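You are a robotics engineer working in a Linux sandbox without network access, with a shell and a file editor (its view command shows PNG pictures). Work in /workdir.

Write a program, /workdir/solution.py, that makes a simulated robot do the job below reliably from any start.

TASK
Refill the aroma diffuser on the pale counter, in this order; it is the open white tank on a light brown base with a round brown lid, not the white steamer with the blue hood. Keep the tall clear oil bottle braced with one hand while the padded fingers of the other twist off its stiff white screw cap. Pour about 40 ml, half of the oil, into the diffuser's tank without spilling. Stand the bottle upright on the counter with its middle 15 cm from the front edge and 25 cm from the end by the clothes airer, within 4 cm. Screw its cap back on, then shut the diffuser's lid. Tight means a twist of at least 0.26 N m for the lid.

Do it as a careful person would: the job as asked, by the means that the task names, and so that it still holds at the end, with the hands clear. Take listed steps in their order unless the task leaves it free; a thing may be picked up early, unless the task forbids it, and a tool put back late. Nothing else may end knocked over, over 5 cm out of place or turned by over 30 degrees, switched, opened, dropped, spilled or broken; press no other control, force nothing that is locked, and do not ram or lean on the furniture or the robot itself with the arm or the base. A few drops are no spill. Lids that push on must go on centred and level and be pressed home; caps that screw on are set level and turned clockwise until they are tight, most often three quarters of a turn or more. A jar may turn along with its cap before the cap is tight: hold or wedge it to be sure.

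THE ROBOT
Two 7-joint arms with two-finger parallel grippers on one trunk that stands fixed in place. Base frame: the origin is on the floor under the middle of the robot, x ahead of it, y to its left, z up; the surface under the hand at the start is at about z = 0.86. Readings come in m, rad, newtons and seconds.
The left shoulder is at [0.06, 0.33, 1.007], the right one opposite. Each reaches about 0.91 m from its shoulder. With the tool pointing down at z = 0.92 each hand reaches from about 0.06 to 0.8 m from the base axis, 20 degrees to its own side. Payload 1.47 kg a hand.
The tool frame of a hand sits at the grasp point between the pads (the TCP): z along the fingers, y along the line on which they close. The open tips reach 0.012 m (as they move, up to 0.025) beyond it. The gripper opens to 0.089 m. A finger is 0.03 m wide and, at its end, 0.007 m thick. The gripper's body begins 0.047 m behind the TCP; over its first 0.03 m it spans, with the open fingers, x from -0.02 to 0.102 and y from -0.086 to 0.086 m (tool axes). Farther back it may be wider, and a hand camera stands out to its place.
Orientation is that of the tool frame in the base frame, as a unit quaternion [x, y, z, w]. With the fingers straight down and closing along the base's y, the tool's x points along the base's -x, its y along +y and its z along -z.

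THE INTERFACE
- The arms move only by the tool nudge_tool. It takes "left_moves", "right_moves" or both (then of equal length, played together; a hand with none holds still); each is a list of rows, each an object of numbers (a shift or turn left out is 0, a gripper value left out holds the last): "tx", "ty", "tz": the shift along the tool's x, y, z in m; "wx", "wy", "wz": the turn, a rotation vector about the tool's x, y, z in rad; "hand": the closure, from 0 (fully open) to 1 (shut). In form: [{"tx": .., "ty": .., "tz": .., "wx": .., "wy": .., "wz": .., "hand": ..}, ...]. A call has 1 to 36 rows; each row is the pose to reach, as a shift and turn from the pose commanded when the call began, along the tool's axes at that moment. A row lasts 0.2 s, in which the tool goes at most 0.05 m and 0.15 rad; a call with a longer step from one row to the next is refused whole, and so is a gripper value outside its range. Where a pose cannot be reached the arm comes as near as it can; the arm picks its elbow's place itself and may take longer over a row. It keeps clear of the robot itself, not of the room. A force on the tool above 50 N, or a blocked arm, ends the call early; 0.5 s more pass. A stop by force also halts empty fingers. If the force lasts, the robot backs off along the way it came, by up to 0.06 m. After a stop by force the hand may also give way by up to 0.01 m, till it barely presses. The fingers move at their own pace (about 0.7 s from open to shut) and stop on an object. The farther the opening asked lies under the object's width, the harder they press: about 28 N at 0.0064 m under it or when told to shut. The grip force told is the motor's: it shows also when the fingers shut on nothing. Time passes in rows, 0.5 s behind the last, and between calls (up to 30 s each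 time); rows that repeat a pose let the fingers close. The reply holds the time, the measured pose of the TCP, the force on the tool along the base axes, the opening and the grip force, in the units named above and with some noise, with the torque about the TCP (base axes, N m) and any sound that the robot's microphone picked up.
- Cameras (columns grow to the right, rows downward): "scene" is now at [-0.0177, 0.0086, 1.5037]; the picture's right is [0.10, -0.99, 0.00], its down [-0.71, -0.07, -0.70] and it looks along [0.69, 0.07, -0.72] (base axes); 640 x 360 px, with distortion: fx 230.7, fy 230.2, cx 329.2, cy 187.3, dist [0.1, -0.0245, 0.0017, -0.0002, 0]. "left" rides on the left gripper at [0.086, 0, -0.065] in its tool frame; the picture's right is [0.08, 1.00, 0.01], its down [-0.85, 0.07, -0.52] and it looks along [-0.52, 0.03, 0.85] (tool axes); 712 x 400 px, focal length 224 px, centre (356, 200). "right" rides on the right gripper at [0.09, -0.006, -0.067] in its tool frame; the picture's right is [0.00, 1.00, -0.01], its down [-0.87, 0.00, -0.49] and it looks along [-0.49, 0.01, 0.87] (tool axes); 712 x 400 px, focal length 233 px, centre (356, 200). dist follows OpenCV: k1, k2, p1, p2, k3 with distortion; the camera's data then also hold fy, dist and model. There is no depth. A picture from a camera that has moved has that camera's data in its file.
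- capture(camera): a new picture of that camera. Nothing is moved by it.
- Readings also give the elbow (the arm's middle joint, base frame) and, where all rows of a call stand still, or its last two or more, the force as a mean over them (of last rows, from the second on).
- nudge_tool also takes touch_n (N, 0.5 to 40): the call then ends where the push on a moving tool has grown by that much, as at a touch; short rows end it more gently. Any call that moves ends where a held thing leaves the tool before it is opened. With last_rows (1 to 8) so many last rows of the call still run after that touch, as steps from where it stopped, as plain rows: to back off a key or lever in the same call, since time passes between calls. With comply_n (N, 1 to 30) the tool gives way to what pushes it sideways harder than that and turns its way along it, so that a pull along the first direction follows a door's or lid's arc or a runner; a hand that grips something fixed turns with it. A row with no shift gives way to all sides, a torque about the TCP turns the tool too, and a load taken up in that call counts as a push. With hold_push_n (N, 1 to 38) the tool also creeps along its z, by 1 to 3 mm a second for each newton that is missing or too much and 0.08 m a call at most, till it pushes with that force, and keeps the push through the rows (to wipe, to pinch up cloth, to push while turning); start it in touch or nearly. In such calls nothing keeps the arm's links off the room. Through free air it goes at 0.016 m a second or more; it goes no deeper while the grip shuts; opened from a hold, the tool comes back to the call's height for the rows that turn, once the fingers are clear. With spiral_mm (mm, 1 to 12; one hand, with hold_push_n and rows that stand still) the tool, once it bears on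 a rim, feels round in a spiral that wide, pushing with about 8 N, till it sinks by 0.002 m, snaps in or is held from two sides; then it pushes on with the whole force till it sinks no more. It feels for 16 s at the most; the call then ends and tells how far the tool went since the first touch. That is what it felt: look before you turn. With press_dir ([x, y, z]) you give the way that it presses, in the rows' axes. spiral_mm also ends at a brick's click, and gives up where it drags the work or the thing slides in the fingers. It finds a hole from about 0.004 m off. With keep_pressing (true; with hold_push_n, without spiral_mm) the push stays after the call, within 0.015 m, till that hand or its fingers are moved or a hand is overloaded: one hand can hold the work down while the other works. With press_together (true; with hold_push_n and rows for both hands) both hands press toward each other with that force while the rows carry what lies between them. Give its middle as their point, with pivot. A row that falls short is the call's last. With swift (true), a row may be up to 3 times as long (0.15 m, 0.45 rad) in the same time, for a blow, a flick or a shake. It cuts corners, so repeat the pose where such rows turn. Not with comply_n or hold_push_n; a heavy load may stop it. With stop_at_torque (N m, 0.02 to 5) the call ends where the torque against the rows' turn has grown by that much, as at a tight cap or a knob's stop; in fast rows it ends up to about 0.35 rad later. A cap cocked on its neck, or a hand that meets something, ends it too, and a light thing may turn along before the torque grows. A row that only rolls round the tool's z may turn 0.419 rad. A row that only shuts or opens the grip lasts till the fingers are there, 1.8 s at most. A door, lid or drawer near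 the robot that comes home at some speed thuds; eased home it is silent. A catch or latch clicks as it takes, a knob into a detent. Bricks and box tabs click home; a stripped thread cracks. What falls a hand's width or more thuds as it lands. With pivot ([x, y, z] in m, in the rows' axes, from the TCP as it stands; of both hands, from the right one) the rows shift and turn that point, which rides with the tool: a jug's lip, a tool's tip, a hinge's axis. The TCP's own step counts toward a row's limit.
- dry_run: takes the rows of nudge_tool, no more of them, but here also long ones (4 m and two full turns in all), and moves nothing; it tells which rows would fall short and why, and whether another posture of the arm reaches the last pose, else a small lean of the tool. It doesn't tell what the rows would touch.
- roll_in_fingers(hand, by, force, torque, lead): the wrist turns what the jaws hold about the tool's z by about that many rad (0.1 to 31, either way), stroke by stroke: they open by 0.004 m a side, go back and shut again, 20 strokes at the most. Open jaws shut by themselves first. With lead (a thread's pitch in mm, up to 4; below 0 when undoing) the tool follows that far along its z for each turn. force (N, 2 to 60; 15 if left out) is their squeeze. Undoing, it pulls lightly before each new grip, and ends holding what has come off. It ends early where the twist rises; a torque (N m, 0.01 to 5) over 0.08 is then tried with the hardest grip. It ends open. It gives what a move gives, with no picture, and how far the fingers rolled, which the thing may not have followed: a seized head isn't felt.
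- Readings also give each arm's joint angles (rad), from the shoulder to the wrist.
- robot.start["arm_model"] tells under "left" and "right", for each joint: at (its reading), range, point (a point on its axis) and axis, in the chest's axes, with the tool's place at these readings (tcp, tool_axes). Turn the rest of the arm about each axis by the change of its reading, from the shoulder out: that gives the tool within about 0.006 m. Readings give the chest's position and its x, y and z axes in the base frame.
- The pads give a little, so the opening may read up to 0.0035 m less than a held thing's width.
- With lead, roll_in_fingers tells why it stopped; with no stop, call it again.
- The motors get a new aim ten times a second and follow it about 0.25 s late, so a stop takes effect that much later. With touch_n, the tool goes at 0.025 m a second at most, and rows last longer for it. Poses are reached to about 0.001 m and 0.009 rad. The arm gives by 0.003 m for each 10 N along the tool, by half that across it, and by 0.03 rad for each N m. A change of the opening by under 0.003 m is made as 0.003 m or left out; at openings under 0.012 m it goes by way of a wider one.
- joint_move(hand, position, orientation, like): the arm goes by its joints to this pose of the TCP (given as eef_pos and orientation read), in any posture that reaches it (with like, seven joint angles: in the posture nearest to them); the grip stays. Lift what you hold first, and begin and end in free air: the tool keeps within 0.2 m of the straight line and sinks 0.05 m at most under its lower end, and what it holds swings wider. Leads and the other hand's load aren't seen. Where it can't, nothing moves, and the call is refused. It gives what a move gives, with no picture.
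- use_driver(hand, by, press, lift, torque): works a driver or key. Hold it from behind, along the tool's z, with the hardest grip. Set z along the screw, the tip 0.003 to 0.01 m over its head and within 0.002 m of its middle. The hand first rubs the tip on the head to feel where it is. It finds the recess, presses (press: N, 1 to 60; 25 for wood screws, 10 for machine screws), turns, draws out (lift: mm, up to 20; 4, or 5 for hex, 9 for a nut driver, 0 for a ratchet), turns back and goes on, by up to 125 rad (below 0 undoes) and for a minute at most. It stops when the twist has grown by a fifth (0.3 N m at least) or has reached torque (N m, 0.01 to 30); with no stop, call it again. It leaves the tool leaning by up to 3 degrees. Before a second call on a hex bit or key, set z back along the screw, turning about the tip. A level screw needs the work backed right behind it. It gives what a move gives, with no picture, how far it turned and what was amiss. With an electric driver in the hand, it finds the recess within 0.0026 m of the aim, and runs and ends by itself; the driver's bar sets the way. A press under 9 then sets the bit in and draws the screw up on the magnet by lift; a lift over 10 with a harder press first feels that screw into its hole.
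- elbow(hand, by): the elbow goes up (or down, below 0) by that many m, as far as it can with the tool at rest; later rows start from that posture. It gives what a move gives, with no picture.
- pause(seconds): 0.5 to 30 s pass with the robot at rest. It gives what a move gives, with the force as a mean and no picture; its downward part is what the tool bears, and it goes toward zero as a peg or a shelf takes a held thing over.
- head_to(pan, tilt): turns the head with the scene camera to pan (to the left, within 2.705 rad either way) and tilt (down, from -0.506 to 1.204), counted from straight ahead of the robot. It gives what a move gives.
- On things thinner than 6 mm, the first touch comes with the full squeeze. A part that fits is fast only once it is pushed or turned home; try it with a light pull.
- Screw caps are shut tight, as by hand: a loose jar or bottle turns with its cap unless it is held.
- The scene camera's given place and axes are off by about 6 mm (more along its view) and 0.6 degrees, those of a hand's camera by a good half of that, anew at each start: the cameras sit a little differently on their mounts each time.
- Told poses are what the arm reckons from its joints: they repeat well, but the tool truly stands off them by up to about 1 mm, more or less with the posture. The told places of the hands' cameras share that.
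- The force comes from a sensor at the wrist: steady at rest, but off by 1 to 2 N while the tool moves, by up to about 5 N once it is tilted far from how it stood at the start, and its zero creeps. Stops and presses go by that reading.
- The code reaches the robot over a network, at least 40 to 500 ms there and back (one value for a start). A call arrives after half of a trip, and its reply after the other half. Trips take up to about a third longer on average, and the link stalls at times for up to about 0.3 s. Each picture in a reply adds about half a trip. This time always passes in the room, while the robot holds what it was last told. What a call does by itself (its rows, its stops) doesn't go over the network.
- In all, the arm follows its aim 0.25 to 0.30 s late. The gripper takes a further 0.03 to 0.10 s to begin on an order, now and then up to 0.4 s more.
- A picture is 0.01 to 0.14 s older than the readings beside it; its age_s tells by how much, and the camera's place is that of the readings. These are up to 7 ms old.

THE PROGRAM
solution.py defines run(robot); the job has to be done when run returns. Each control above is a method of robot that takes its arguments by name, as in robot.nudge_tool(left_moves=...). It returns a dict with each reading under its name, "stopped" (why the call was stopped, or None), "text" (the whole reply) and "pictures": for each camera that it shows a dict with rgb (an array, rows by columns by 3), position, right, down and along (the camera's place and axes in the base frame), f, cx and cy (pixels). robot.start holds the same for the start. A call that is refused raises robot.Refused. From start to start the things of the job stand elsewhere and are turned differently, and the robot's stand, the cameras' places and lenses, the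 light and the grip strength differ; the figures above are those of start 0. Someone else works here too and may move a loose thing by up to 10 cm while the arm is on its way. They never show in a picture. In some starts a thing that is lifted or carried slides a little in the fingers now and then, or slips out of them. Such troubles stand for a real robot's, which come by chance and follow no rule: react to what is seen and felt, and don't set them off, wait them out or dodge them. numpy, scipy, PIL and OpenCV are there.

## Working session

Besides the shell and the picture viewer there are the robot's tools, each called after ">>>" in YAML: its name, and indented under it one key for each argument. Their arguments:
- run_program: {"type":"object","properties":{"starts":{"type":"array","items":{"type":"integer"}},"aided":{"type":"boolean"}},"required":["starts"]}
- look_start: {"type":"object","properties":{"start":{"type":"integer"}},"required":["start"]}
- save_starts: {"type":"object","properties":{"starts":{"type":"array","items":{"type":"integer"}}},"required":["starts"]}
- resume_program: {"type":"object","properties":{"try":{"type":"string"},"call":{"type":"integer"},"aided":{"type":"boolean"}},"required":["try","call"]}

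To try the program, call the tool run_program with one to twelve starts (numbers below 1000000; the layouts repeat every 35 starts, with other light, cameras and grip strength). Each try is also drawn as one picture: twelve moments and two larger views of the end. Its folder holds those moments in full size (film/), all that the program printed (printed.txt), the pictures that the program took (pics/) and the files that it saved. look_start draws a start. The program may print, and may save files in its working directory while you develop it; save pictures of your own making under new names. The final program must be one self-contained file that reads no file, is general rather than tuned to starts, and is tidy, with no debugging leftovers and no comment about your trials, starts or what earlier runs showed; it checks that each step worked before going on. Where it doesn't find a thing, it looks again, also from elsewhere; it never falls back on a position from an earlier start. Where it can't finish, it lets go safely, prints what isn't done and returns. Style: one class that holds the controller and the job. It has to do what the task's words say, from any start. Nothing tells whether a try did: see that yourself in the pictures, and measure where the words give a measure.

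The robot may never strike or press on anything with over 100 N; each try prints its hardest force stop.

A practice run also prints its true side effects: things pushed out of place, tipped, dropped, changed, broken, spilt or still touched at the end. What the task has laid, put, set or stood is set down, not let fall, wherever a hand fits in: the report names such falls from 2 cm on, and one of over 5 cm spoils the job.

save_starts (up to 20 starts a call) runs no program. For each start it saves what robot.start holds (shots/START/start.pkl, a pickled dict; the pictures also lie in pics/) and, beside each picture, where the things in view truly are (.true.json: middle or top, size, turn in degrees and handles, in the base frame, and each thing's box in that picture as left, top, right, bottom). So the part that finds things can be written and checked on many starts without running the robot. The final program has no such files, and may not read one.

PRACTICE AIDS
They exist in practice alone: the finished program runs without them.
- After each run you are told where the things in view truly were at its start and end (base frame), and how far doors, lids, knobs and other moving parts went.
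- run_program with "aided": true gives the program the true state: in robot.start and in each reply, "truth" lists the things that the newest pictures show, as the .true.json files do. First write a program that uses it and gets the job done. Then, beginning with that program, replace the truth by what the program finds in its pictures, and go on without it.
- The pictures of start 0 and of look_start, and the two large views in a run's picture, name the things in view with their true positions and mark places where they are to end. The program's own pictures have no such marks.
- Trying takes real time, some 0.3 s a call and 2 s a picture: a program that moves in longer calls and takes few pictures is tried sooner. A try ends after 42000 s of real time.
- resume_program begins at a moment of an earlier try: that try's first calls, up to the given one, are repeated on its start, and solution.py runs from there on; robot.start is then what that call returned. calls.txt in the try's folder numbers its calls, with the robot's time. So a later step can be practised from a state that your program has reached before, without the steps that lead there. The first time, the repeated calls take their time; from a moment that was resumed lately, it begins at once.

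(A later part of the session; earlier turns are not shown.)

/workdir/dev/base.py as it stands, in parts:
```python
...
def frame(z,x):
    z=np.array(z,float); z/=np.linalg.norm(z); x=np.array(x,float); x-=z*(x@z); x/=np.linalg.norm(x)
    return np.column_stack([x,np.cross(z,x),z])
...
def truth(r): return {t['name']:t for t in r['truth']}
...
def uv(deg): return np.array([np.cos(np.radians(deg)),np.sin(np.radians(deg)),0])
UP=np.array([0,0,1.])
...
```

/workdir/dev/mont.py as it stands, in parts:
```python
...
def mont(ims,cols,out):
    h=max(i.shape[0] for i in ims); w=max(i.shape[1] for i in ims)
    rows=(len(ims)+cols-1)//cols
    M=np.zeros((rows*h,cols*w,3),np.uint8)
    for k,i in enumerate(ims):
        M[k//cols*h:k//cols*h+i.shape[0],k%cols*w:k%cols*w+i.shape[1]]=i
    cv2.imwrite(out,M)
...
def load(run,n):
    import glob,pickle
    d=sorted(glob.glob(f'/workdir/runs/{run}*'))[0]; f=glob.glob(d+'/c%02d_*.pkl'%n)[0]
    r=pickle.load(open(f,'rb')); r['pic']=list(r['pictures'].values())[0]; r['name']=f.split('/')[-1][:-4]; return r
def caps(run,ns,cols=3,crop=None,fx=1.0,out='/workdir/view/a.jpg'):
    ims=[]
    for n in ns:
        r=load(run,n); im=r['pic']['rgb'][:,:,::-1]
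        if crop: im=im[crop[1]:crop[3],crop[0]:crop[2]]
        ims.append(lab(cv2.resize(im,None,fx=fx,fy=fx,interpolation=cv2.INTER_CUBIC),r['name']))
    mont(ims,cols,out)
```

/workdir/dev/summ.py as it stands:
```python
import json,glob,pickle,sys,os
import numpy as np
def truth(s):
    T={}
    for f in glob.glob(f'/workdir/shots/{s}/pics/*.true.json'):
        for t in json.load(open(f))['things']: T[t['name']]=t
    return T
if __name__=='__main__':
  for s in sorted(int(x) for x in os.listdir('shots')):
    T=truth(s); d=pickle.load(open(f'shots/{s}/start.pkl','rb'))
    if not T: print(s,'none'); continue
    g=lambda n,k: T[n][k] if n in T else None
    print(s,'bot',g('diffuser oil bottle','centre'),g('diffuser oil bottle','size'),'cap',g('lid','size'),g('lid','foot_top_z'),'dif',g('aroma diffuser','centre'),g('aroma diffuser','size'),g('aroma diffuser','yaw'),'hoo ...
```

>>> resume_program:
  try: "004_start0"
  call: 23
  aided: true

```text
start 0: the program ran to its end; ended at 211 s after 123 calls; force stops 0; side effects: scent oil is still touched; scent oil/cap is still touched; picture: runs/005_start0/film.png
truly, at the start (base frame, m): diffuser oil bottle middle [0.439, -0.106, 0.966], turned -132.0 degrees; aroma diffuser middle [0.652, 0.004, 0.917], turned -121.0 degrees; grooming counter middle [0.472, -1.087, 0.842], turned 88.0 degrees; aroma diffuser hood middle [0.72, -0.037, 1.032], turned to 90.2 degrees (shut 0.0, open 95.0); lid middle [0.439, -0.106, 1.061], turned -132.0 degrees; face steamer hood middle [0.559, -0.31, 1.03], turned to -0.0 degrees (shut 0.0, open 95.0); day cream pump bottle middle [0.679, 0.073, 1.463], turned -107.0 degrees; face toner bottle middle [0.673, 0.152, 1.474], turned -97.0 degrees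; face steamer switch middle [0.49, -0.315, 0.886], slid to 0.0 (shut 0.0, open 0.014); comb middle [0.421, 0.204, 0.862], turned 132.0 degrees; nail polish bottle middle [0.296, -0.41, 0.896], turned -60.0 degrees; face steamer middle [0.56, -0.31, 0.917], turned -92.0 degrees
truly, at the end (base frame, m): diffuser oil bottle middle [0.515, -0.115, 1.075], turned -140.0 degrees; aroma diffuser middle [0.652, 0.004, 0.917], turned -121.0 degrees; grooming counter middle [0.472, -1.087, 0.842], turned 88.0 degrees; aroma diffuser hood middle [0.72, -0.037, 1.032], turned to 90.8 degrees (shut 0.0, open 95.0); lid middle [0.35, -0.3, 1.194], turned -122.0 degrees; face steamer hood middle [0.559, -0.31, 1.03], turned to -0.0 degrees (shut 0.0, open 95.0); face steamer middle [0.56, -0.31, 0.917], turned -92.0 degrees; face steamer switch middle [0.49, -0.315, 0.886], slid to 0.0 (shut 0.0, open 0.014); aroma diffuser plug middle [0.814, -0.059, 1.03], turned -92.0 degrees; white hand cream pump bottle pump middle [0.69, 0.161, 1.027], slid to -0.0 (shut 0.0, open 0.014); aroma diffuser cord middle [0.789, -0.039, 0.895]; nail polish bottle middle [0.296, -0.41, 0.896], turned -60.0 degrees; face steamer cord middle [0.741, -0.31, 0.894]; face steamer plug middle [0.805, -0.318, 1.03], turned -92.0 degrees; hand cream pump bottle middle [0.696, 0.161, 0.931], turned -84.0 degrees; comb middle [0.421, 0.204, 0.862], turned 132.0 degrees
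truly, parts that move: aroma diffuser hood turns from 0 (shut) to 95 (open) degrees: 90.2 at the start, 90.2 to 90.8 on the way, 90.8 at the end; face steamer hood turns from 0 (shut) to 95 (open) degrees: -0 at the start, -0 to -0 on the way, -0 at the end; face steamer switch slides from 0 (shut) to 14 (open) mm: 0 at the start, 0 to 0 on the way, 0 at the end; white hand cream pump bottle pump slides from 0 (shut) to 14 (open) mm: -0 at the start, -0 to -0 on the way, -0 at the end; aroma diffuser switch slides from 0 (shut) to 14 (open) mm: 0 at the start, 0 to 0 on the way, 0 at the end

112 194.6 [-0.85, 0.2, -0.21] [0.0, 0.01, 0.11] 0.0648 [-0.04, -0.17, 0.22] ['the left forearm leant on something, up to 46 N', 'hardest press of base, trunk or arm so far: 57 N', 'stops so far: 1']
!! left stopped in row 1 (left hand): the arm was blocked (forearm on something outside); the commanded pose is now the measured one 0.0086 0.034
time_s: 195.7
left_eef_pos: [0.5598, -0.0726, 1.0722]
left_orientation: [0.603, 0.369, 0.114, 0.698]
left_wrist_force: [-1.0, 0.0, 0.0]
left_ft_torque: [0.03, 0.04, 0.14]
left_grip_width: 0.0648
left_grasp_force: 24.3
left_joint angles: [2.489, -1.944, -1.339, 2.129, -2.787, 0.648, 2.855]
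left_elbow: [0.3109, 0.4579, 0.9109]
right_eef_pos: [0.3493, -0.2996, 1.2011]
right_orientation: [-0.089, 0.996, 0.001, 0.0]
right_wrist_force: [-0.1, 0.0, 0.4]
right_ft_torque: [0.01, -0.02, 0.01]
right_grip_width: 0.0368
right_grasp_force: 28.2
right_joint angles: [0.784, -0.583, -0.393, 1.826, -0.218, 1.857, -2.93]
right_elbow: [-0.012, -0.43, 1.278]
left joints allow a turn about the tool's z of: [6.283, -0.175]
the left forearm leant on something, up to 53 N
chest position: [-0.0003, 0.0003, 1.0071]
chest axes: [[1.0, -0.0001, 0.0003], [0.0001, 1.0, -0.0004], [-0.0003, 0.0004, 1.0]]
head pan, tilt: [0.101, 0.799]
hardest press of base, trunk or arm so far: 57 N
stops so far: 2
stopped in row 1 (left hand): the arm was blocked (forearm on something outside); the commanded pose is now the measured one
114 197.2 [-1.0, 0.05, 0.08] [0.04, 0.05, 0.16] 0.0648 [-0.11, -0.06, 0.29] ['the left forearm leant on something, up to 21 N', 'hardest press of base, trunk or arm so far: 57 N', 'stops so far: 2']
114 198.9 [-1.01, 0.04, 0.11] [0.05, 0.05, 0.14] 0.0648 [-0.14, -0.06, 0.29] ['the left forearm leant on something, up to 21 N', 'hardest press of base, trunk or arm so far: 57 N', 'stops so far: 2']
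114 200.5 [-1.01, 0.03, 0.14] [0.04, 0.05, 0.14] 0.0648 [-0.12, -0.04, 0.28] ['the left forearm leant on something, up to 21 N', 'hardest press of base, trunk or arm so far: 57 N', 'stops so far: 2']
 200.5 left [0.5599, -0.0725, 1.0723] F [-0.9, 0.0, 0.2] T [0.04, 0.05, 0.14] w 0.0648 24.4 q [2.489, -1.944, -1.339, 2.129, -2.787, 0.648, 2.855] None
84 204.7 [-1.17, -0.03, 0.01] [0.04, 0.04, 0.16] 0.0648 [-0.12, -0.14, 0.16] ['hardest press of base, trunk or arm so far: 57 N', 'stops so far: 2']
up 211.1 [-0.93, 0.09, -0.23] [0.02, 0.01, 0.12] 0.0648 [-0.14, -0.16, 0.1] ['hardest press of base, trunk or arm so far: 57 N', 'stops so far: 2']
```

```bash
cd /workdir; cat $(ls -d runs/* | tail -1)/printed.txt | cut -c1-60; ls $(ls -d runs/* | tail -1) | tr '\n' ' '
```

```text
down 74.8 [-0.49, -0.08, 0.07] [0.01, 0.0, 0.09] 0.0659 [0.0
lifted 79.3 [-0.59, 0.11, -0.91] [0.01, -0.01, 0.06] 0.0659 
lifted 81.9 [-0.62, 0.11, -0.91] [0.02, 0.0, 0.07] 0.0659 [0
up 86.4 [-0.95, 0.35, -0.56] [0.04, 0.03, 0.11] 0.0659 [0.16
up 89.0 [-1.02, 0.36, -0.54] [0.04, 0.02, 0.09] 0.0659 [0.11
20 92.8 [-0.5, 0.27, -0.9] [0.01, -0.02, 0.04] 0.0659 [0.04,
40 96.7 [-0.58, 0.2, -1.03] [-0.01, -0.03, 0.06] 0.0659 [0.0
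60 100.6 [-0.63, 0.43, -0.82] [0.03, -0.02, 0.06] 0.0659 [0.
70 104.3 [-0.56, 0.33, -0.71] [0.04, -0.02, 0.06] 0.0659 [0.
80 108.0 [-0.78, 0.37, -0.76] [0.03, 0.0, 0.08] 0.0659 [0.1,
84 111.1 [-0.64, 0.36, -0.73] [0.01, -0.02, 0.06] 0.0659 [0.
84 112.8 [-0.64, 0.35, -0.75] [0.04, 0.01, 0.08] 0.0659 [0.1
84 114.3 [-0.65, 0.35, -0.77] [0.02, -0.01, 0.06] 0.0659 [0.
86 116.9 [-0.7, 0.54, -0.94] [0.01, -0.03, 0.06] 0.0659 [0.1
86 118.6 [-0.73, 0.52, -0.91] [0.0, -0.03, 0.07] 0.0659 [0.1
86 120.2 [-0.71, 0.51, -0.95] [0.02, -0.02, 0.05] 0.0659 [0.
88 122.5 [-0.84, 0.15, -0.92] [0.03, 0.01, 0.12] 0.0659 [0.1
88 124.2 [-0.81, 0.11, -0.9] [0.03, 0.01, 0.11] 0.0659 [0.19
88 125.8 [-0.8, 0.08, -0.91] [0.02, 0.0, 0.1] 0.0659 [0.19, 
90 128.3 [-0.66, 0.1, -0.9] [-0.01, -0.01, 0.08] 0.0659 [0.1
90 130.0 [-0.65, 0.08, -0.9] [0.02, 0.0, 0.08] 0.0659 [0.19,
90 131.6 [-0.65, 0.07, -0.86] [0.03, 0.0, 0.11] 0.0659 [0.21
92 134.0 [-0.64, 0.4, -0.83] [0.02, 0.0, 0.07] 0.0659 [0.21,
92 135.7 [-0.64, 0.39, -0.8] [0.02, 0.0, 0.07] 0.0659 [0.21,
92 137.2 [-0.64, 0.4, -0.8] [0.01, 0.0, 0.06] 0.0659 [0.24, 
94 139.7 [-0.77, 0.19, -0.88] [0.0, 0.0, 0.09] 0.0659 [0.21,
94 141.4 [-0.8, 0.18, -0.86] [0.02, 0.0, 0.09] 0.0659 [0.21,
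94 143.0 [-0.78, 0.19, -0.84] [0.01, 0.01, 0.11] 0.0659 [0.2
96 145.4 [-0.78, 0.39, -0.63] [0.02, 0.02, 0.09] 0.0659 [0.2
96 147.1 [-0.77, 0.39, -0.63] [0.03, 0.02, 0.06] 0.0659 [0.1
96 148.6 [-0.77, 0.38, -0.6] [0.04, 0.03, 0.05] 0.0659 [0.18
98 151.1 [-0.76, 0.13, -0.84] [0.01, 0.02, 0.1] 0.0659 [0.14
98 152.8 [-0.74, 0.14, -0.84] [0.01, 0.02, 0.09] 0.0659 [0.1
98 154.4 [-0.71, 0.16, -0.85] [0.0, 0.01, 0.07] 0.0659 [0.08
100 156.7 [-0.71, 0.24, -0.57] [0.03, 0.04, 0.09] 0.0659 [0.
100 158.4 [-0.72, 0.25, -0.55] [0.02, 0.03, 0.1] 0.0659 [0.0
100 160.0 [-0.72, 0.22, -0.52] [0.04, 0.04, 0.08] 0.0659 [0.
!! left None 0.0096 0.016
time_s: 161.0
left_eef_pos: [0.5541, -0.0756, 1.049]
left_orientation: [0.636, 0.315, 0.176, 0.682]
left_wrist_force: [-0.7, 0.0, -0.8]
left_ft_torque: [-0.01, 0.0, 0.1]
left_grip_width: 0.0659
left_grasp_force: 23.0
left_joint angles: [2.475, -1.972, -1.386, 2.145, -2.847, 0.
left_elbow: [0.307, 0.4589, 0.9019]
right_eef_pos: [0.3495, -0.2987, 1.201]
right_orientation: [-0.089, 0.996, 0.001, 0.0]
right_wrist_force: [0.0, -0.1, 0.1]
right_ft_torque: [0.0, -0.01, 0.01]
right_grip_width: 0.0368
right_grasp_force: 27.7
right_joint angles: [0.784, -0.583, -0.393, 1.826, -0.218, 1
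right_elbow: [-0.011, -0.4292, 1.2781]
left joints allow a turn about the tool's z of: [6.283, -0.3
the left forearm leant on something, up to 38 N
chest position: [-0.0001, 0.001, 1.007]
chest axes: [[1.0, 0.0001, 0.0001], [-0.0001, 1.0, -0.0011],
head pan, tilt: [0.101, 0.799]
hardest press of base, trunk or arm so far: 38 N
102 162.5 [-0.75, 0.16, -0.72] [-0.01, 0.0, 0.11] 0.0664 [0.
102 164.2 [-0.74, 0.14, -0.67] [-0.01, 0.01, 0.12] 0.0659 [0
102 165.8 [-0.76, 0.11, -0.63] [-0.01, 0.0, 0.12] 0.0659 [0.
!! left stopped in row 2 (left hand): the arm was blocked (f
time_s: 166.8
left_eef_pos: [0.5573, -0.0744, 1.05]
left_orientation: [0.632, 0.322, 0.173, 0.683]
left_wrist_force: [-0.9, 0.1, -0.4]
left_ft_torque: [0.02, 0.03, 0.12]
left_grip_width: 0.0664
left_grasp_force: 22.2
left_joint angles: [2.475, -1.972, -1.382, 2.14, -2.848, 0.6
left_elbow: [0.3071, 0.4591, 0.9011]
right_eef_pos: [0.3494, -0.2997, 1.2011]
right_orientation: [-0.088, 0.996, 0.001, 0.0]
right_wrist_force: [0.2, -0.1, 0.3]
right_ft_torque: [0.02, 0.03, 0.01]
right_grip_width: 0.0368
right_grasp_force: 28.2
right_joint angles: [0.784, -0.583, -0.393, 1.826, -0.218, 1
right_elbow: [-0.012, -0.43, 1.2778]
left joints allow a turn about the tool's z of: [6.283, -0.3
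the left forearm leant on something, up to 58 N
chest position: [-0.0002, 0.0002, 1.007]
chest axes: [[1.0, -0.0001, 0.0003], [0.0001, 1.0, -0.0004],
head pan, tilt: [0.101, 0.799]
hardest press of base, trunk or arm so far: 57 N
stops so far: 1
stopped in row 2 (left hand): the arm was blocked (forearm o
104 168.4 [-0.86, 0.07, -0.35] [0.02, 0.03, 0.13] 0.0664 [0.
104 170.1 [-0.86, 0.09, -0.32] [0.03, 0.03, 0.11] 0.0664 [0.
104 171.6 [-0.87, 0.08, -0.31] [0.02, 0.04, 0.11] 0.0664 [0.
106 174.3 [-1.05, 0.16, -0.41] [0.0, 0.01, 0.16] 0.0664 [-0.
106 176.0 [-1.06, 0.15, -0.35] [0.0, 0.02, 0.13] 0.0664 [-0.
106 177.6 [-1.05, 0.16, -0.34] [0.01, 0.02, 0.14] 0.0664 [-0
108 180.0 [-0.73, 0.0, -0.25] [0.02, 0.02, 0.11] 0.0664 [-0.
108 181.6 [-0.74, -0.18, -0.51] [-0.03, -0.02, 0.12] 0.0652 
108 183.2 [-0.72, -0.2, -0.51] [-0.01, 0.0, 0.12] 0.0652 [-0
110 185.7 [-0.99, 0.24, -0.23] [0.01, 0.01, 0.12] 0.0652 [-0
110 187.4 [-1.02, 0.22, -0.2] [0.02, 0.03, 0.12] 0.0652 [-0.
110 189.0 [-1.01, 0.24, -0.24] [0.0, 0.01, 0.11] 0.0652 [-0.
!! left None 0.0056 0.005
time_s: 189.8
left_eef_pos: [0.5565, -0.0745, 1.071]
left_orientation: [0.606, 0.366, 0.112, 0.698]
left_wrist_force: [-0.7, 0.5, -0.4]
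left_ft_torque: [-0.02, -0.01, 0.06]
left_grip_width: 0.0648
left_grasp_force: 23.9
left_joint angles: [2.492, -1.941, -1.342, 2.129, -2.782, 0.
left_elbow: [0.3122, 0.4571, 0.912]
right_eef_pos: [0.349, -0.2985, 1.2015]
right_orientation: [-0.089, 0.996, 0.001, 0.0]
right_wrist_force: [0.0, -0.2, 0.3]
right_ft_torque: [0.03, 0.0, 0.0]
right_grip_width: 0.0368
right_grasp_force: 28.0
right_joint angles: [0.784, -0.583, -0.393, 1.826, -0.218, 1
right_elbow: [-0.0111, -0.4289, 1.278]
left joints allow a turn about the tool's z of: [6.283, -0.1
the left forearm leant on something, up to 44 N
chest position: [-0.0004, 0.0011, 1.007]
chest axes: [[1.0, 0.0001, 0.0006], [-0.0001, 1.0, -0.0012],
head pan, tilt: [0.101, 0.799]
hardest press of base, trunk or arm so far: 57 N
stops so far: 1
112 191.4 [-0.88, 0.2, -0.28] [0.01, 0.02, 0.11] 0.0652 [-0.
112 193.1 [-0.88, 0.2, -0.23] [0.01, 0.02, 0.11] 0.0652 [-0.
112 194.6 [-0.85, 0.2, -0.21] [0.0, 0.01, 0.11] 0.0648 [-0.0
!! left stopped in row 1 (left hand): the arm was blocked (f
time_s: 195.7
left_eef_pos: [0.5598, -0.0726, 1.0722]
left_orientation: [0.603, 0.369, 0.114, 0.698]
left_wrist_force: [-1.0, 0.0, 0.0]
left_ft_torque: [0.03, 0.04, 0.14]
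left_grip_width: 0.0648
left_grasp_force: 24.3
left_joint angles: [2.489, -1.944, -1.339, 2.129, -2.787, 0.
left_elbow: [0.3109, 0.4579, 0.9109]
right_eef_pos: [0.3493, -0.2996, 1.2011]
right_orientation: [-0.089, 0.996, 0.001, 0.0]
right_wrist_force: [-0.1, 0.0, 0.4]
right_ft_torque: [0.01, -0.02, 0.01]
right_grip_width: 0.0368
right_grasp_force: 28.2
right_joint angles: [0.784, -0.583, -0.393, 1.826, -0.218, 1
right_elbow: [-0.012, -0.43, 1.278]
left joints allow a turn about the tool's z of: [6.283, -0.1
the left forearm leant on something, up to 53 N
chest position: [-0.0003, 0.0003, 1.0071]
chest axes: [[1.0, -0.0001, 0.0003], [0.0001, 1.0, -0.0004],
head pan, tilt: [0.101, 0.799]
hardest press of base, trunk or arm so far: 57 N
stops so far: 2
stopped in row 1 (left hand): the arm was blocked (forearm o
114 197.2 [-1.0, 0.05, 0.08] [0.04, 0.05, 0.16] 0.0648 [-0.1
114 198.9 [-1.01, 0.04, 0.11] [0.05, 0.05, 0.14] 0.0648 [-0.
114 200.5 [-1.01, 0.03, 0.14] [0.04, 0.05, 0.14] 0.0648 [-0.
 200.5 left [0.5599, -0.0725, 1.0723] F [-0.9, 0.0, 0.2] T [
84 204.7 [-1.17, -0.03, 0.01] [0.04, 0.04, 0.16] 0.0648 [-0.
up 211.1 [-0.93, 0.09, -0.23] [0.02, 0.01, 0.12] 0.0648 [-0.
c01_right_.pkl c02_left_.pkl c03_right_.pkl c04_left_.pkl c05_left_20.pkl c06_left_40.pkl c07_left_60.pkl c08_left_70.pkl c09_left_80.pkl c10_left_84.pkl c11_scene_84.pkl c12_left_86.pkl c13_left_88.pkl c14_scene_88.pkl c15_left_90.pkl c16_left_92.pkl c17_scene_92.pkl c18_left_94.pkl c19_left_96.pkl c20_scene_96.pkl c21_left_98.pkl c22_left_100.pkl c23_scene_100.pkl c24_left_102.pkl c25_left_104.pkl c26_scene_104.pkl c27_left_106.pkl c28_left_108.pkl c29_scene_108.pkl c30_left_110.pkl c31_left_112.pkl c32_scene_112.pkl c33_left_114.pkl c34_left_.pkl c35_scene_.pkl calls.txt film film.png pics printed.txt solution.py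 
```

```bash
cd /workdir; ls -l --time-style=full-iso runs/005*/solution.py runs/005*/c01* runs/005*/c35*; python3 -c "
import sys; sys.path.insert(0,'dev')
from mont import *
caps('005',[4,6,7,8,9,10,13,15,16,18,19,21,22,24,25,27,28,30,33,34],cols=5,crop=(150,0,560,400),fx=0.9)
"
```

```text
-rw-r--r-- 1 agent agent 857598 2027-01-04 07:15:29.965732255 +0000 runs/005_start0/c01_right_.pkl
-rw-r--r-- 1 agent agent 694459 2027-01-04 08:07:08.043719460 +0000 runs/005_start0/c35_scene_.pkl
-rw-r--r-- 1 agent agent   4301 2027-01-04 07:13:05.308154249 +0000 runs/005_start0/solution.py
```

View /workdir/view/a.jpg

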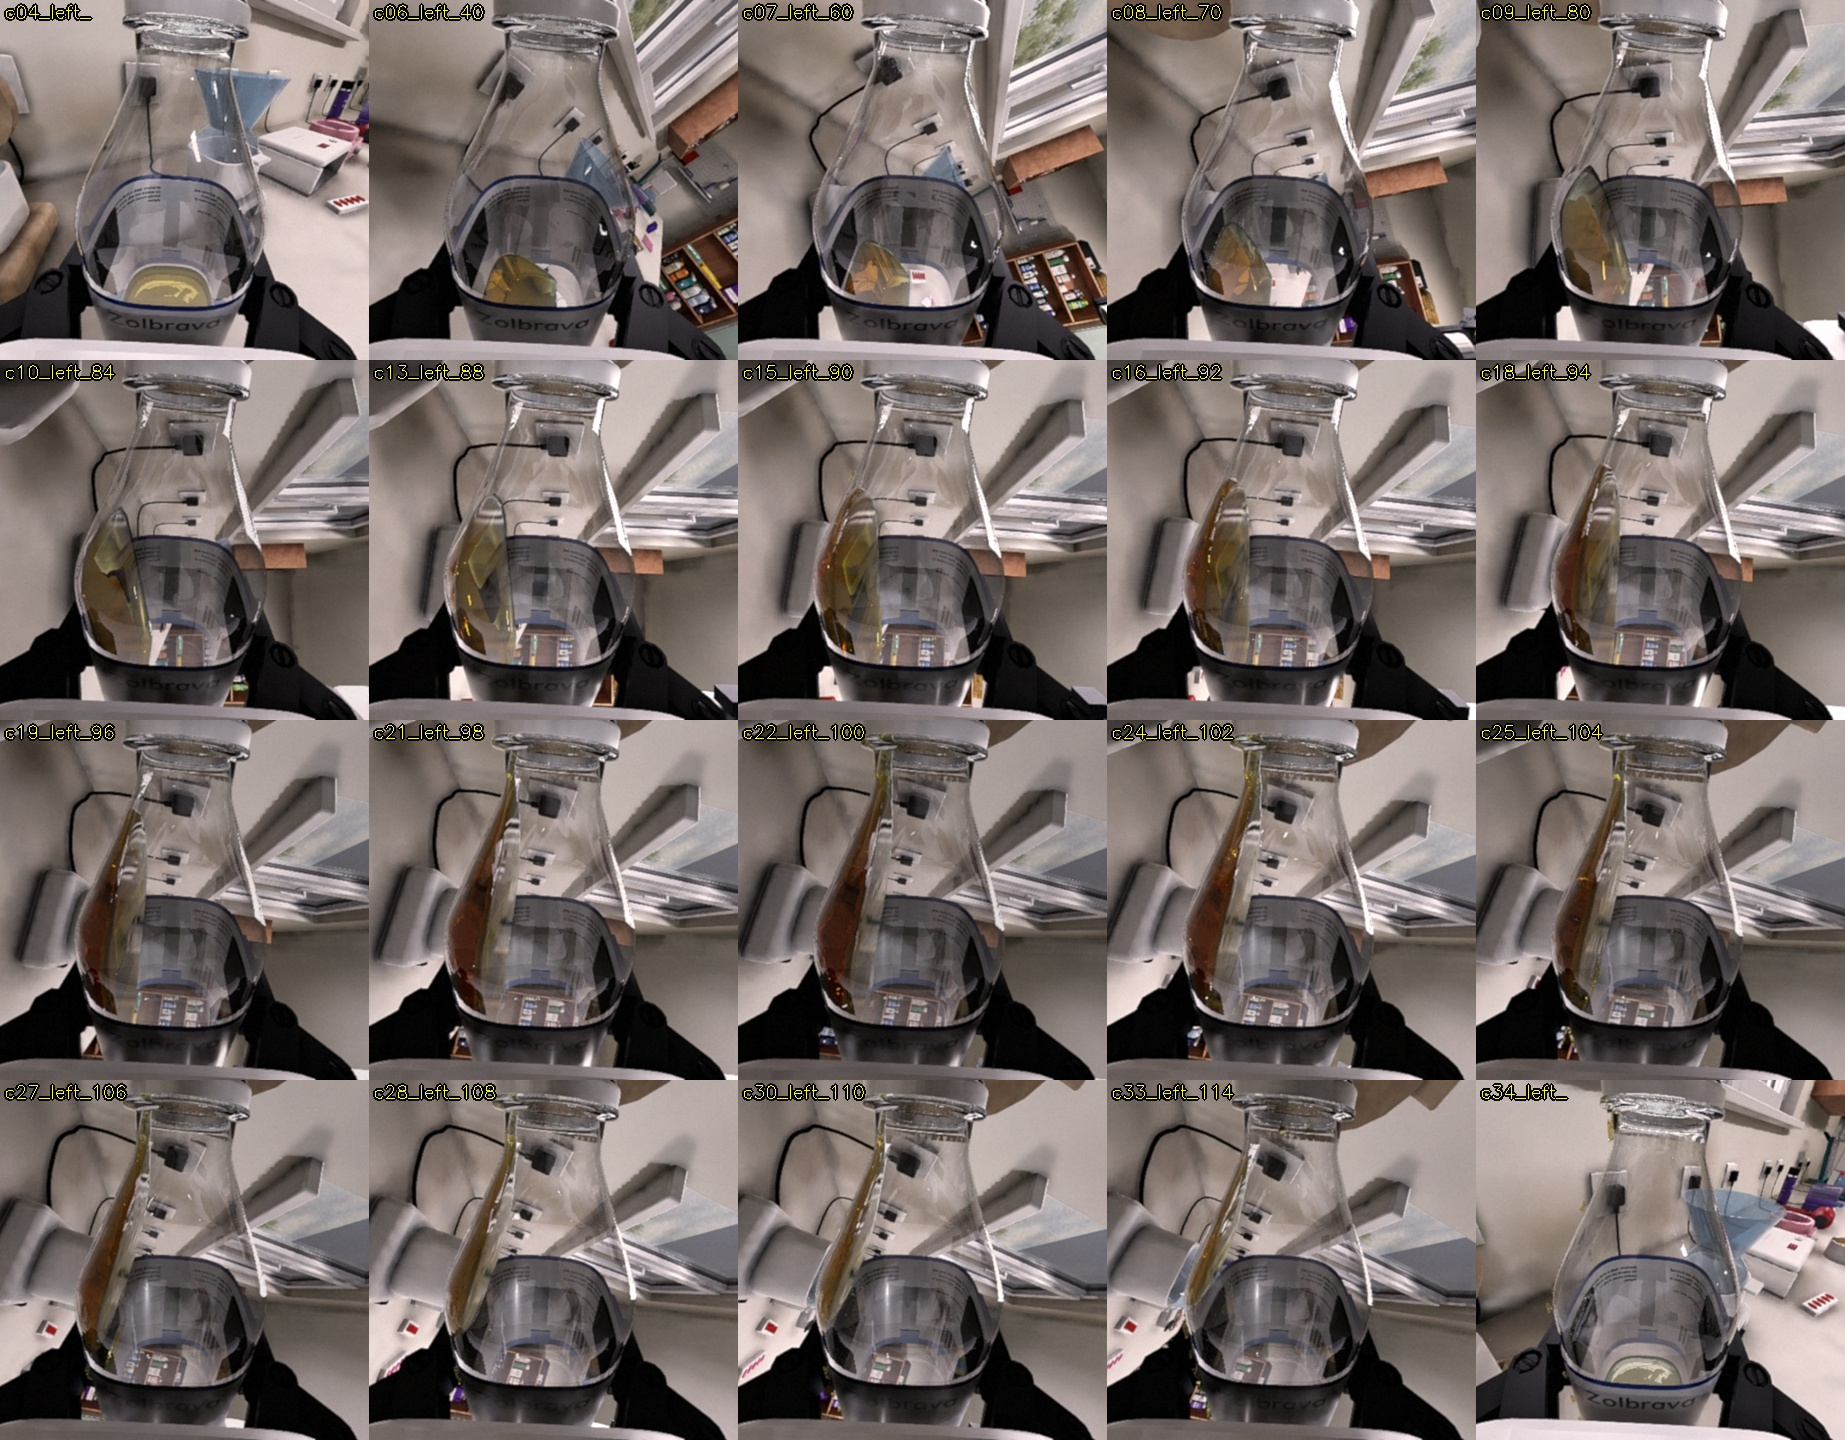

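```bash
cd /workdir; ls -l --time-style=+%T runs/005*/c*.pkl | awk '{print $6,$7}' | sed 's#runs/005_start0/##' | tr '\n' ';'; echo;  ls -l --time-style=+%T runs/004*/c*.pkl runs/004*/solution.py | awk '{print $6,$7}' | sed 's#runs/004_start0/##'| tr '\n' ';'; uptime; ps aux --sort=-%cpu | head -5
```

```text
07:15:29 c01_right_.pkl;07:15:30 c02_left_.pkl;07:15:36 c03_right_.pkl;07:15:55 c04_left_.pkl;07:16:15 c05_left_20.pkl;07:16:23 c06_left_40.pkl;07:16:33 c07_left_60.pkl;07:16:41 c08_left_70.pkl;07:16:48 c09_left_80.pkl;07:16:53 c10_left_84.pkl;07:17:00 c11_scene_84.pkl;07:17:04 c12_left_86.pkl;07:17:15 c13_left_88.pkl;07:17:21 c14_scene_88.pkl;07:17:50 c15_left_90.pkl;07:18:33 c16_left_92.pkl;07:18:39 c17_scene_92.pkl;07:19:22 c18_left_94.pkl;07:20:19 c19_left_96.pkl;07:20:28 c20_scene_96.pkl;07:22:00 c21_left_98.pkl;07:26:37 c22_left_100.pkl;07:29:51 c23_scene_100.pkl;07:32:21 c24_left_102.pkl;07:37:59 c25_left_104.pkl;07:41:11 c26_scene_104.pkl;07:43:43 c27_left_106.pkl;07:49:08 c28_left_108.pkl;07:52:05 c29_scene_108.pkl;07:54:21 c30_left_110.pkl;07:58:54 c31_left_112.pkl;08:01:33 c32_scene_112.pkl;08:03:12 c33_left_114.pkl;08:07:07 c34_left_.pkl;08:07:08 c35_scene_.pkl;
07:09:06 c01_left_.pkl;07:09:08 c02_left_.pkl;07:09:26 c03_left_.pkl;07:09:32 c04_right_.pkl;07:09:34 c05_right_.pkl;07:09:37 c06_right_.pkl;07:09:38 c07_scene_.pkl;07:09:42 c08_right_.pkl;07:09:43 c09_left_.pkl;07:11:02 c10_right_.pkl;07:08:55 solution.py; 08:12:09 up  1:20,  0 users,  load average: 0.00, 0.01, 0.00
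USER       PID %CPU %MEM    VSZ   RSS TTY      STAT START   TIME COMMAND
root         1  0.1  0.3  64668 12692 ?        S<Ll 06:51   0:08 /process_api --firecracker-init --addr 0.0.0.0:2024 --max-ws-buffer-size 32768 --block-local-connections --log-vsock-port 5002 --control-vsock-port 5001 --listen-vsock-port 2024 --tcp-readiness-only --auth-required
root      1300  0.1  0.0      0     0 ?        I    08:07   0:00 [kdamond.0]
root        25  0.0  0.0      0     0 ?        I    06:51   0:00 [kworker/1:0-virtio_vsock]
```

```bash
cd /workdir
cat >> dev/mont.py <<'E'
def proj(p,X):
    X=np.asarray(X,float)-p['position']; z=X@p['along']; x=X@p['right']/z; y=X@p['down']/z
    if 'dist' in p:
        k1,k2,p1,p2,k3=p['dist']; r=x*x+y*y; g=1+k1*r+k2*r*r+k3*r**3
        x,y=x*g+2*p1*x*y+p2*(r+2*x*x),y*g+p1*(r+2*y*y)+2*p2*x*y
    return np.stack([p['cx']+p['f']*x,p['cy']+p.get('fy',p['f'])*y],-1)
def ortho(p,o,ex,ey,xr,yr,s=4000,grid=0.01):
    xs=np.arange(xr[0],xr[1],1/s); ys=np.arange(yr[1],yr[0],-1/s)
    X=np.array(o)+xs[None,:,None]*np.array(ex)+ys[:,None,None]*np.array(ey); u=(proj(p,X)-0.5).astype(np.float32)
    im=cv2.remap(p['rgb'][:,:,::-1],u[...,0],u[...,1],cv2.INTER_CUBIC)
    for gx in np.arange(np.ceil(xr[0]/grid),xr[1]/grid):
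        for gy in np.arange(np.ceil(yr[0]/grid),yr[1]/grid):
            c=(int(round((gx*grid-xr[0])*s)),int(round((yr[1]-gy*grid)*s))); cv2.circle(im,c,1,(0,0,255) if gx==0 or gy%5==0 else (0,200,0),-1)
            if gx==np.ceil(xr[0]/grid): cv2.putText(im,str(int(gy)),(c[0]+2,c[1]+4),0,0.35,(255,0,0),1)
    return im
E
python3 -c "
import sys; sys.path.insert(0,'dev')
from mont import *
ims=[]
for n in (7,9,11,13):
    p=load('003',n)['pic']; a=np.radians(-45)
    ims.append(ortho(p,[0.439,-0.106,0.86],[np.sin(a),-np.cos(a),0],[0,0,1],(-0.055,0.055),(-0.03,0.23)))
mont(ims,4,'view/a.jpg')
"
```

```text
(no output)
```

View /workdir/view/a.jpg

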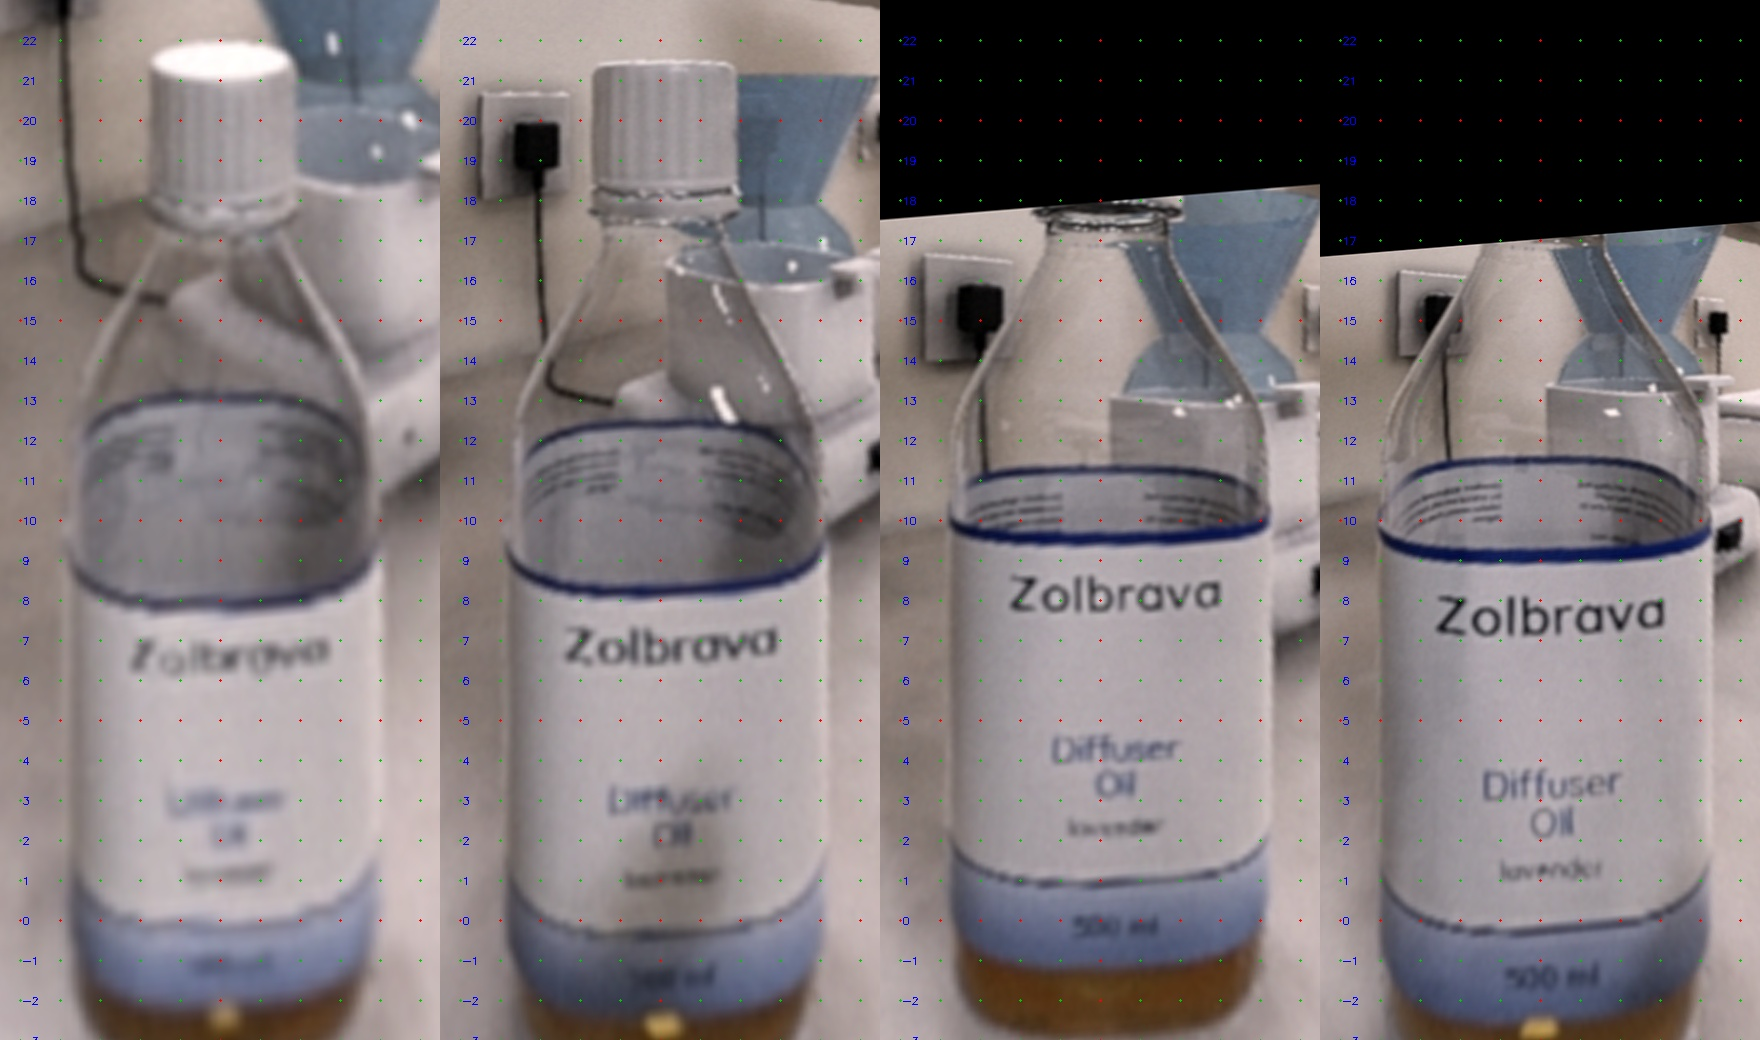

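```bash
cd /workdir
cat > dev/kin.py <<'E'
import numpy as np
from scipy.spatial.transform import Rotation as Rot
class Kin:
    def __init__(s,start,h):
        m=start['arm_model'][h]; c=np.array(start['chest position'])
        s.at=np.array(m['at']); s.lim=np.array(m['range']); s.P=np.array(m['point'])+c; s.A=np.array(m['axis']); s.A/=np.linalg.norm(s.A,axis=1)[:,None]
        s.tcp=np.array(m['tcp'])+c; s.R=np.array(m['tool_axes']).T
    def fk(s,q):
        q=np.atleast_2d(q); n=len(q); R=np.tile(np.eye(3),(n,1,1)); t=np.zeros((n,3)); P=[];A=[]
        for j in range(7):
            p=R@s.P[j]+t; P.append(p); A.append(R@s.A[j])
            R=R@Rot.from_rotvec(np.outer(q[:,j]-s.at[j],s.A[j])).as_matrix(); t=p-R@s.P[j]
        return R@s.tcp+t,R@s.R,np.stack(P,1),np.stack(A,1)
    def ik(s,q,p,R,it=30):
        q=np.atleast_2d(q).astype(float).copy()
        for _ in range(it):
            pc,Rc,P,A=s.fk(q); e=np.c_[p-pc,0.25*Rot.from_matrix(R@Rc.transpose(0,2,1)).as_rotvec()]
            J=np.concatenate([np.cross(A,pc[:,None]-P),0.25*A],2).transpose(0,2,1)
            dq=(J.transpose(0,2,1)@np.linalg.solve(J@J.transpose(0,2,1)+1e-4*np.eye(6),e[...,None]))[...,0]
            dq/=np.maximum(1,np.abs(dq).max(1)/0.3)[:,None]; q=np.clip(q+dq,s.lim[:,0],s.lim[:,1])
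        return q,np.linalg.norm(e,axis=1)
E
cat > dev/k1.py <<'E'
from kin import *; from base import *; import pickle
np.set_printoptions(precision=2,suppress=True,linewidth=200)
st=pickle.load(open('/workdir/shots/0/start.pkl','rb')); K=Kin(st,'left')
rng=np.random.default_rng(0)
for pos in([0.48,-0.08],[0.44,0.03],[0.45,-0.18],[0.37,0.1]):
  for a in(-110,-90,-70,-50,-30,-10):
    R=frame(uv(a),UP); p=np.array([*pos,0.94])
    seeds=np.array([[x,-0.3,y,2.6,2.2,1.4,-2.4] for x in np.linspace(-1,2,5) for y in np.linspace(-1.5,1.5,7)]+[[x,0.4,y,2.6,2.2,1.4,-2.4] for x in np.linspace(-1,2,5) for y in np.linspace(-1.5,1.5,7)])
    q,e=K.ik(seeds,p,R,60); _,_,P,A=K.fk(q); m=np.minimum(q-K.lim[:,0],K.lim[:,1]-q).min(1)
    sc=np.minimum(m,0.3)+P[:,3,2]-100*e; i=sc.argmax()
    print(pos,a,q[i],'m %.2f e %.3f'%(m[i],e[i]),'elbow',P[i,3],'wrist',P[i,5])
E
cd dev; python3 k1.py
```

```text
[0.48, -0.08] -110 [ 0.34  0.61 -0.    1.85  1.56  1.58 -2.46] m 0.59 e 0.000 elbow [0.26 0.26 1.22] wrist [0.52 0.17 1.  ]
[0.48, -0.08] -90 [ 0.42  0.42 -0.02  2.16  1.92  1.36 -2.61] m 0.44 e 0.000 elbow [0.21 0.26 1.25] wrist [0.44 0.17 1.01]
[0.48, -0.08] -70 [ 0.89  0.29 -0.35  2.37  2.43  1.25 -2.75] m 0.31 e 0.000 elbow [0.16 0.24 1.27] wrist [0.37 0.14 1.01]
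[0.48, -0.08] -50 [ 1.2   0.24 -0.48  2.45  2.99  1.11 -2.97] m 0.06 e 0.000 elbow [0.12 0.23 1.28] wrist [0.31 0.1  1.01]
[0.48, -0.08] -30 [-1.24 -0.43  2.15  2.39 -2.65  0.97 -3.05] m 0.00 e 0.000 elbow [0.05 0.18 1.26] wrist [0.26 0.04 1.02]
[0.48, -0.08] -10 [ 2.23  1.75 -1.46  1.9   3.05 -0.15 -1.27] m 0.00 e 0.000 elbow [-0.08  0.07  0.95] wrist [ 0.22 -0.11  0.92]
[0.44, 0.03] -110 [ 0.07  0.46  0.06  2.1   1.37  1.67 -2.57] m 0.49 e 0.000 elbow [0.24 0.31 1.25] wrist [0.49 0.28 1.  ]
[0.44, 0.03] -90 [ 0.22  0.26 -0.07  2.41  1.72  1.52 -2.67] m 0.38 e 0.000 elbow [0.18 0.31 1.28] wrist [0.41 0.28 1.01]
[0.44, 0.03] -70 [ 1.24  0.13 -0.96  2.66  2.19  1.42 -2.75] m 0.30 e 0.000 elbow [0.12 0.28 1.29] wrist [0.33 0.25 1.01]
[0.44, 0.03] -50 [-0.84 -0.23  1.4   2.8   2.82  1.28 -2.81] m 0.23 e 0.000 elbow [0.06 0.25 1.29] wrist [0.26 0.2  1.01]
[0.44, 0.03] -30 [ 2.66 -1.97 -1.71  2.68 -0.34 -1.65 -1.87] m 0.01 e 0.000 elbow [0.32 0.41 0.89] wrist [0.19 0.09 0.96]
[0.44, 0.03] -10 [-0.6  -1.81  1.8   2.37  3.    0.03 -1.09] m 0.06 e 0.000 elbow [-0.14  0.13  0.93] wrist [0.19 0.01 0.91]
[0.45, -0.18] -110 [ 0.55  0.65 -0.    1.78  1.72  1.44 -2.44] m 0.61 e 0.000 elbow [0.25 0.21 1.21] wrist [0.49 0.07 1.  ]
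[0.45, -0.18] -90 [ 0.67  0.48 -0.03  2.06  2.13  1.23 -2.63] m 0.43 e 0.000 elbow [0.2  0.22 1.24] wrist [0.41 0.07 1.01]
[0.45, -0.18] -70 [ 1.26  0.41 -0.49  2.22  2.69  1.15 -2.73] m 0.32 e 0.000 elbow [0.13 0.19 1.26] wrist [0.34 0.04 1.01]
[0.45, -0.18] -50 [-0.05  2.06  1.68  2.19 -0.21 -1.2  -1.95] m 0.00 e 0.000 elbow [0.32 0.29 0.87] wrist [ 0.24 -0.04  0.97]
[0.45, -0.18] -30 [-1.08 -0.74  2.08  2.11 -2.36  0.73 -3.05] m 0.00 e 0.000 elbow [-0.    0.12  1.21] wrist [ 0.23 -0.06  1.02]
[0.45, -0.18] -10 [ 2.06  1.54 -1.23  1.51  2.41 -0.52 -0.82] m 0.52 e 0.000 elbow [-0.03  0.05  1.  ] wrist [ 0.2  -0.19  0.89]
[0.37, 0.1] -110 [-0.02  0.29 -0.01  2.36  1.23  1.75 -2.68] m 0.37 e 0.000 elbow [0.19 0.33 1.27] wrist [0.42 0.34 1.01]
[0.37, 0.1] -90 [-0.05  0.08 -0.01  2.66  1.52  1.59 -2.74] m 0.31 e 0.000 elbow [0.14 0.33 1.29] wrist [0.34 0.35 1.01]
[0.37, 0.1] -70 [ 0.34 -0.16 -0.31  2.93  1.92  1.4  -2.82] m 0.23 e 0.000 elbow [0.07 0.34 1.3 ] wrist [0.26 0.32 1.01]
[0.37, 0.1] -50 [ 0.43 -0.37 -0.09  3.11  2.57  1.21 -2.96] m 0.05 e 0.000 elbow [0.01 0.36 1.3 ] wrist [0.2  0.28 1.01]
[0.37, 0.1] -30 [ 0.33 -0.46  0.59  3.12 -2.77  1.1  -3.05] m 0.00 e 0.000 elbow [-0.04  0.33  1.29] wrist [0.15 0.22 1.02]
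[0.37, 0.1] -10 [-0.17 -1.83  2.15  2.74  2.49  0.02 -0.3 ] m 0.20 e 0.000 elbow [-0.21  0.24  0.91] wrist [0.12 0.12 0.87]
```

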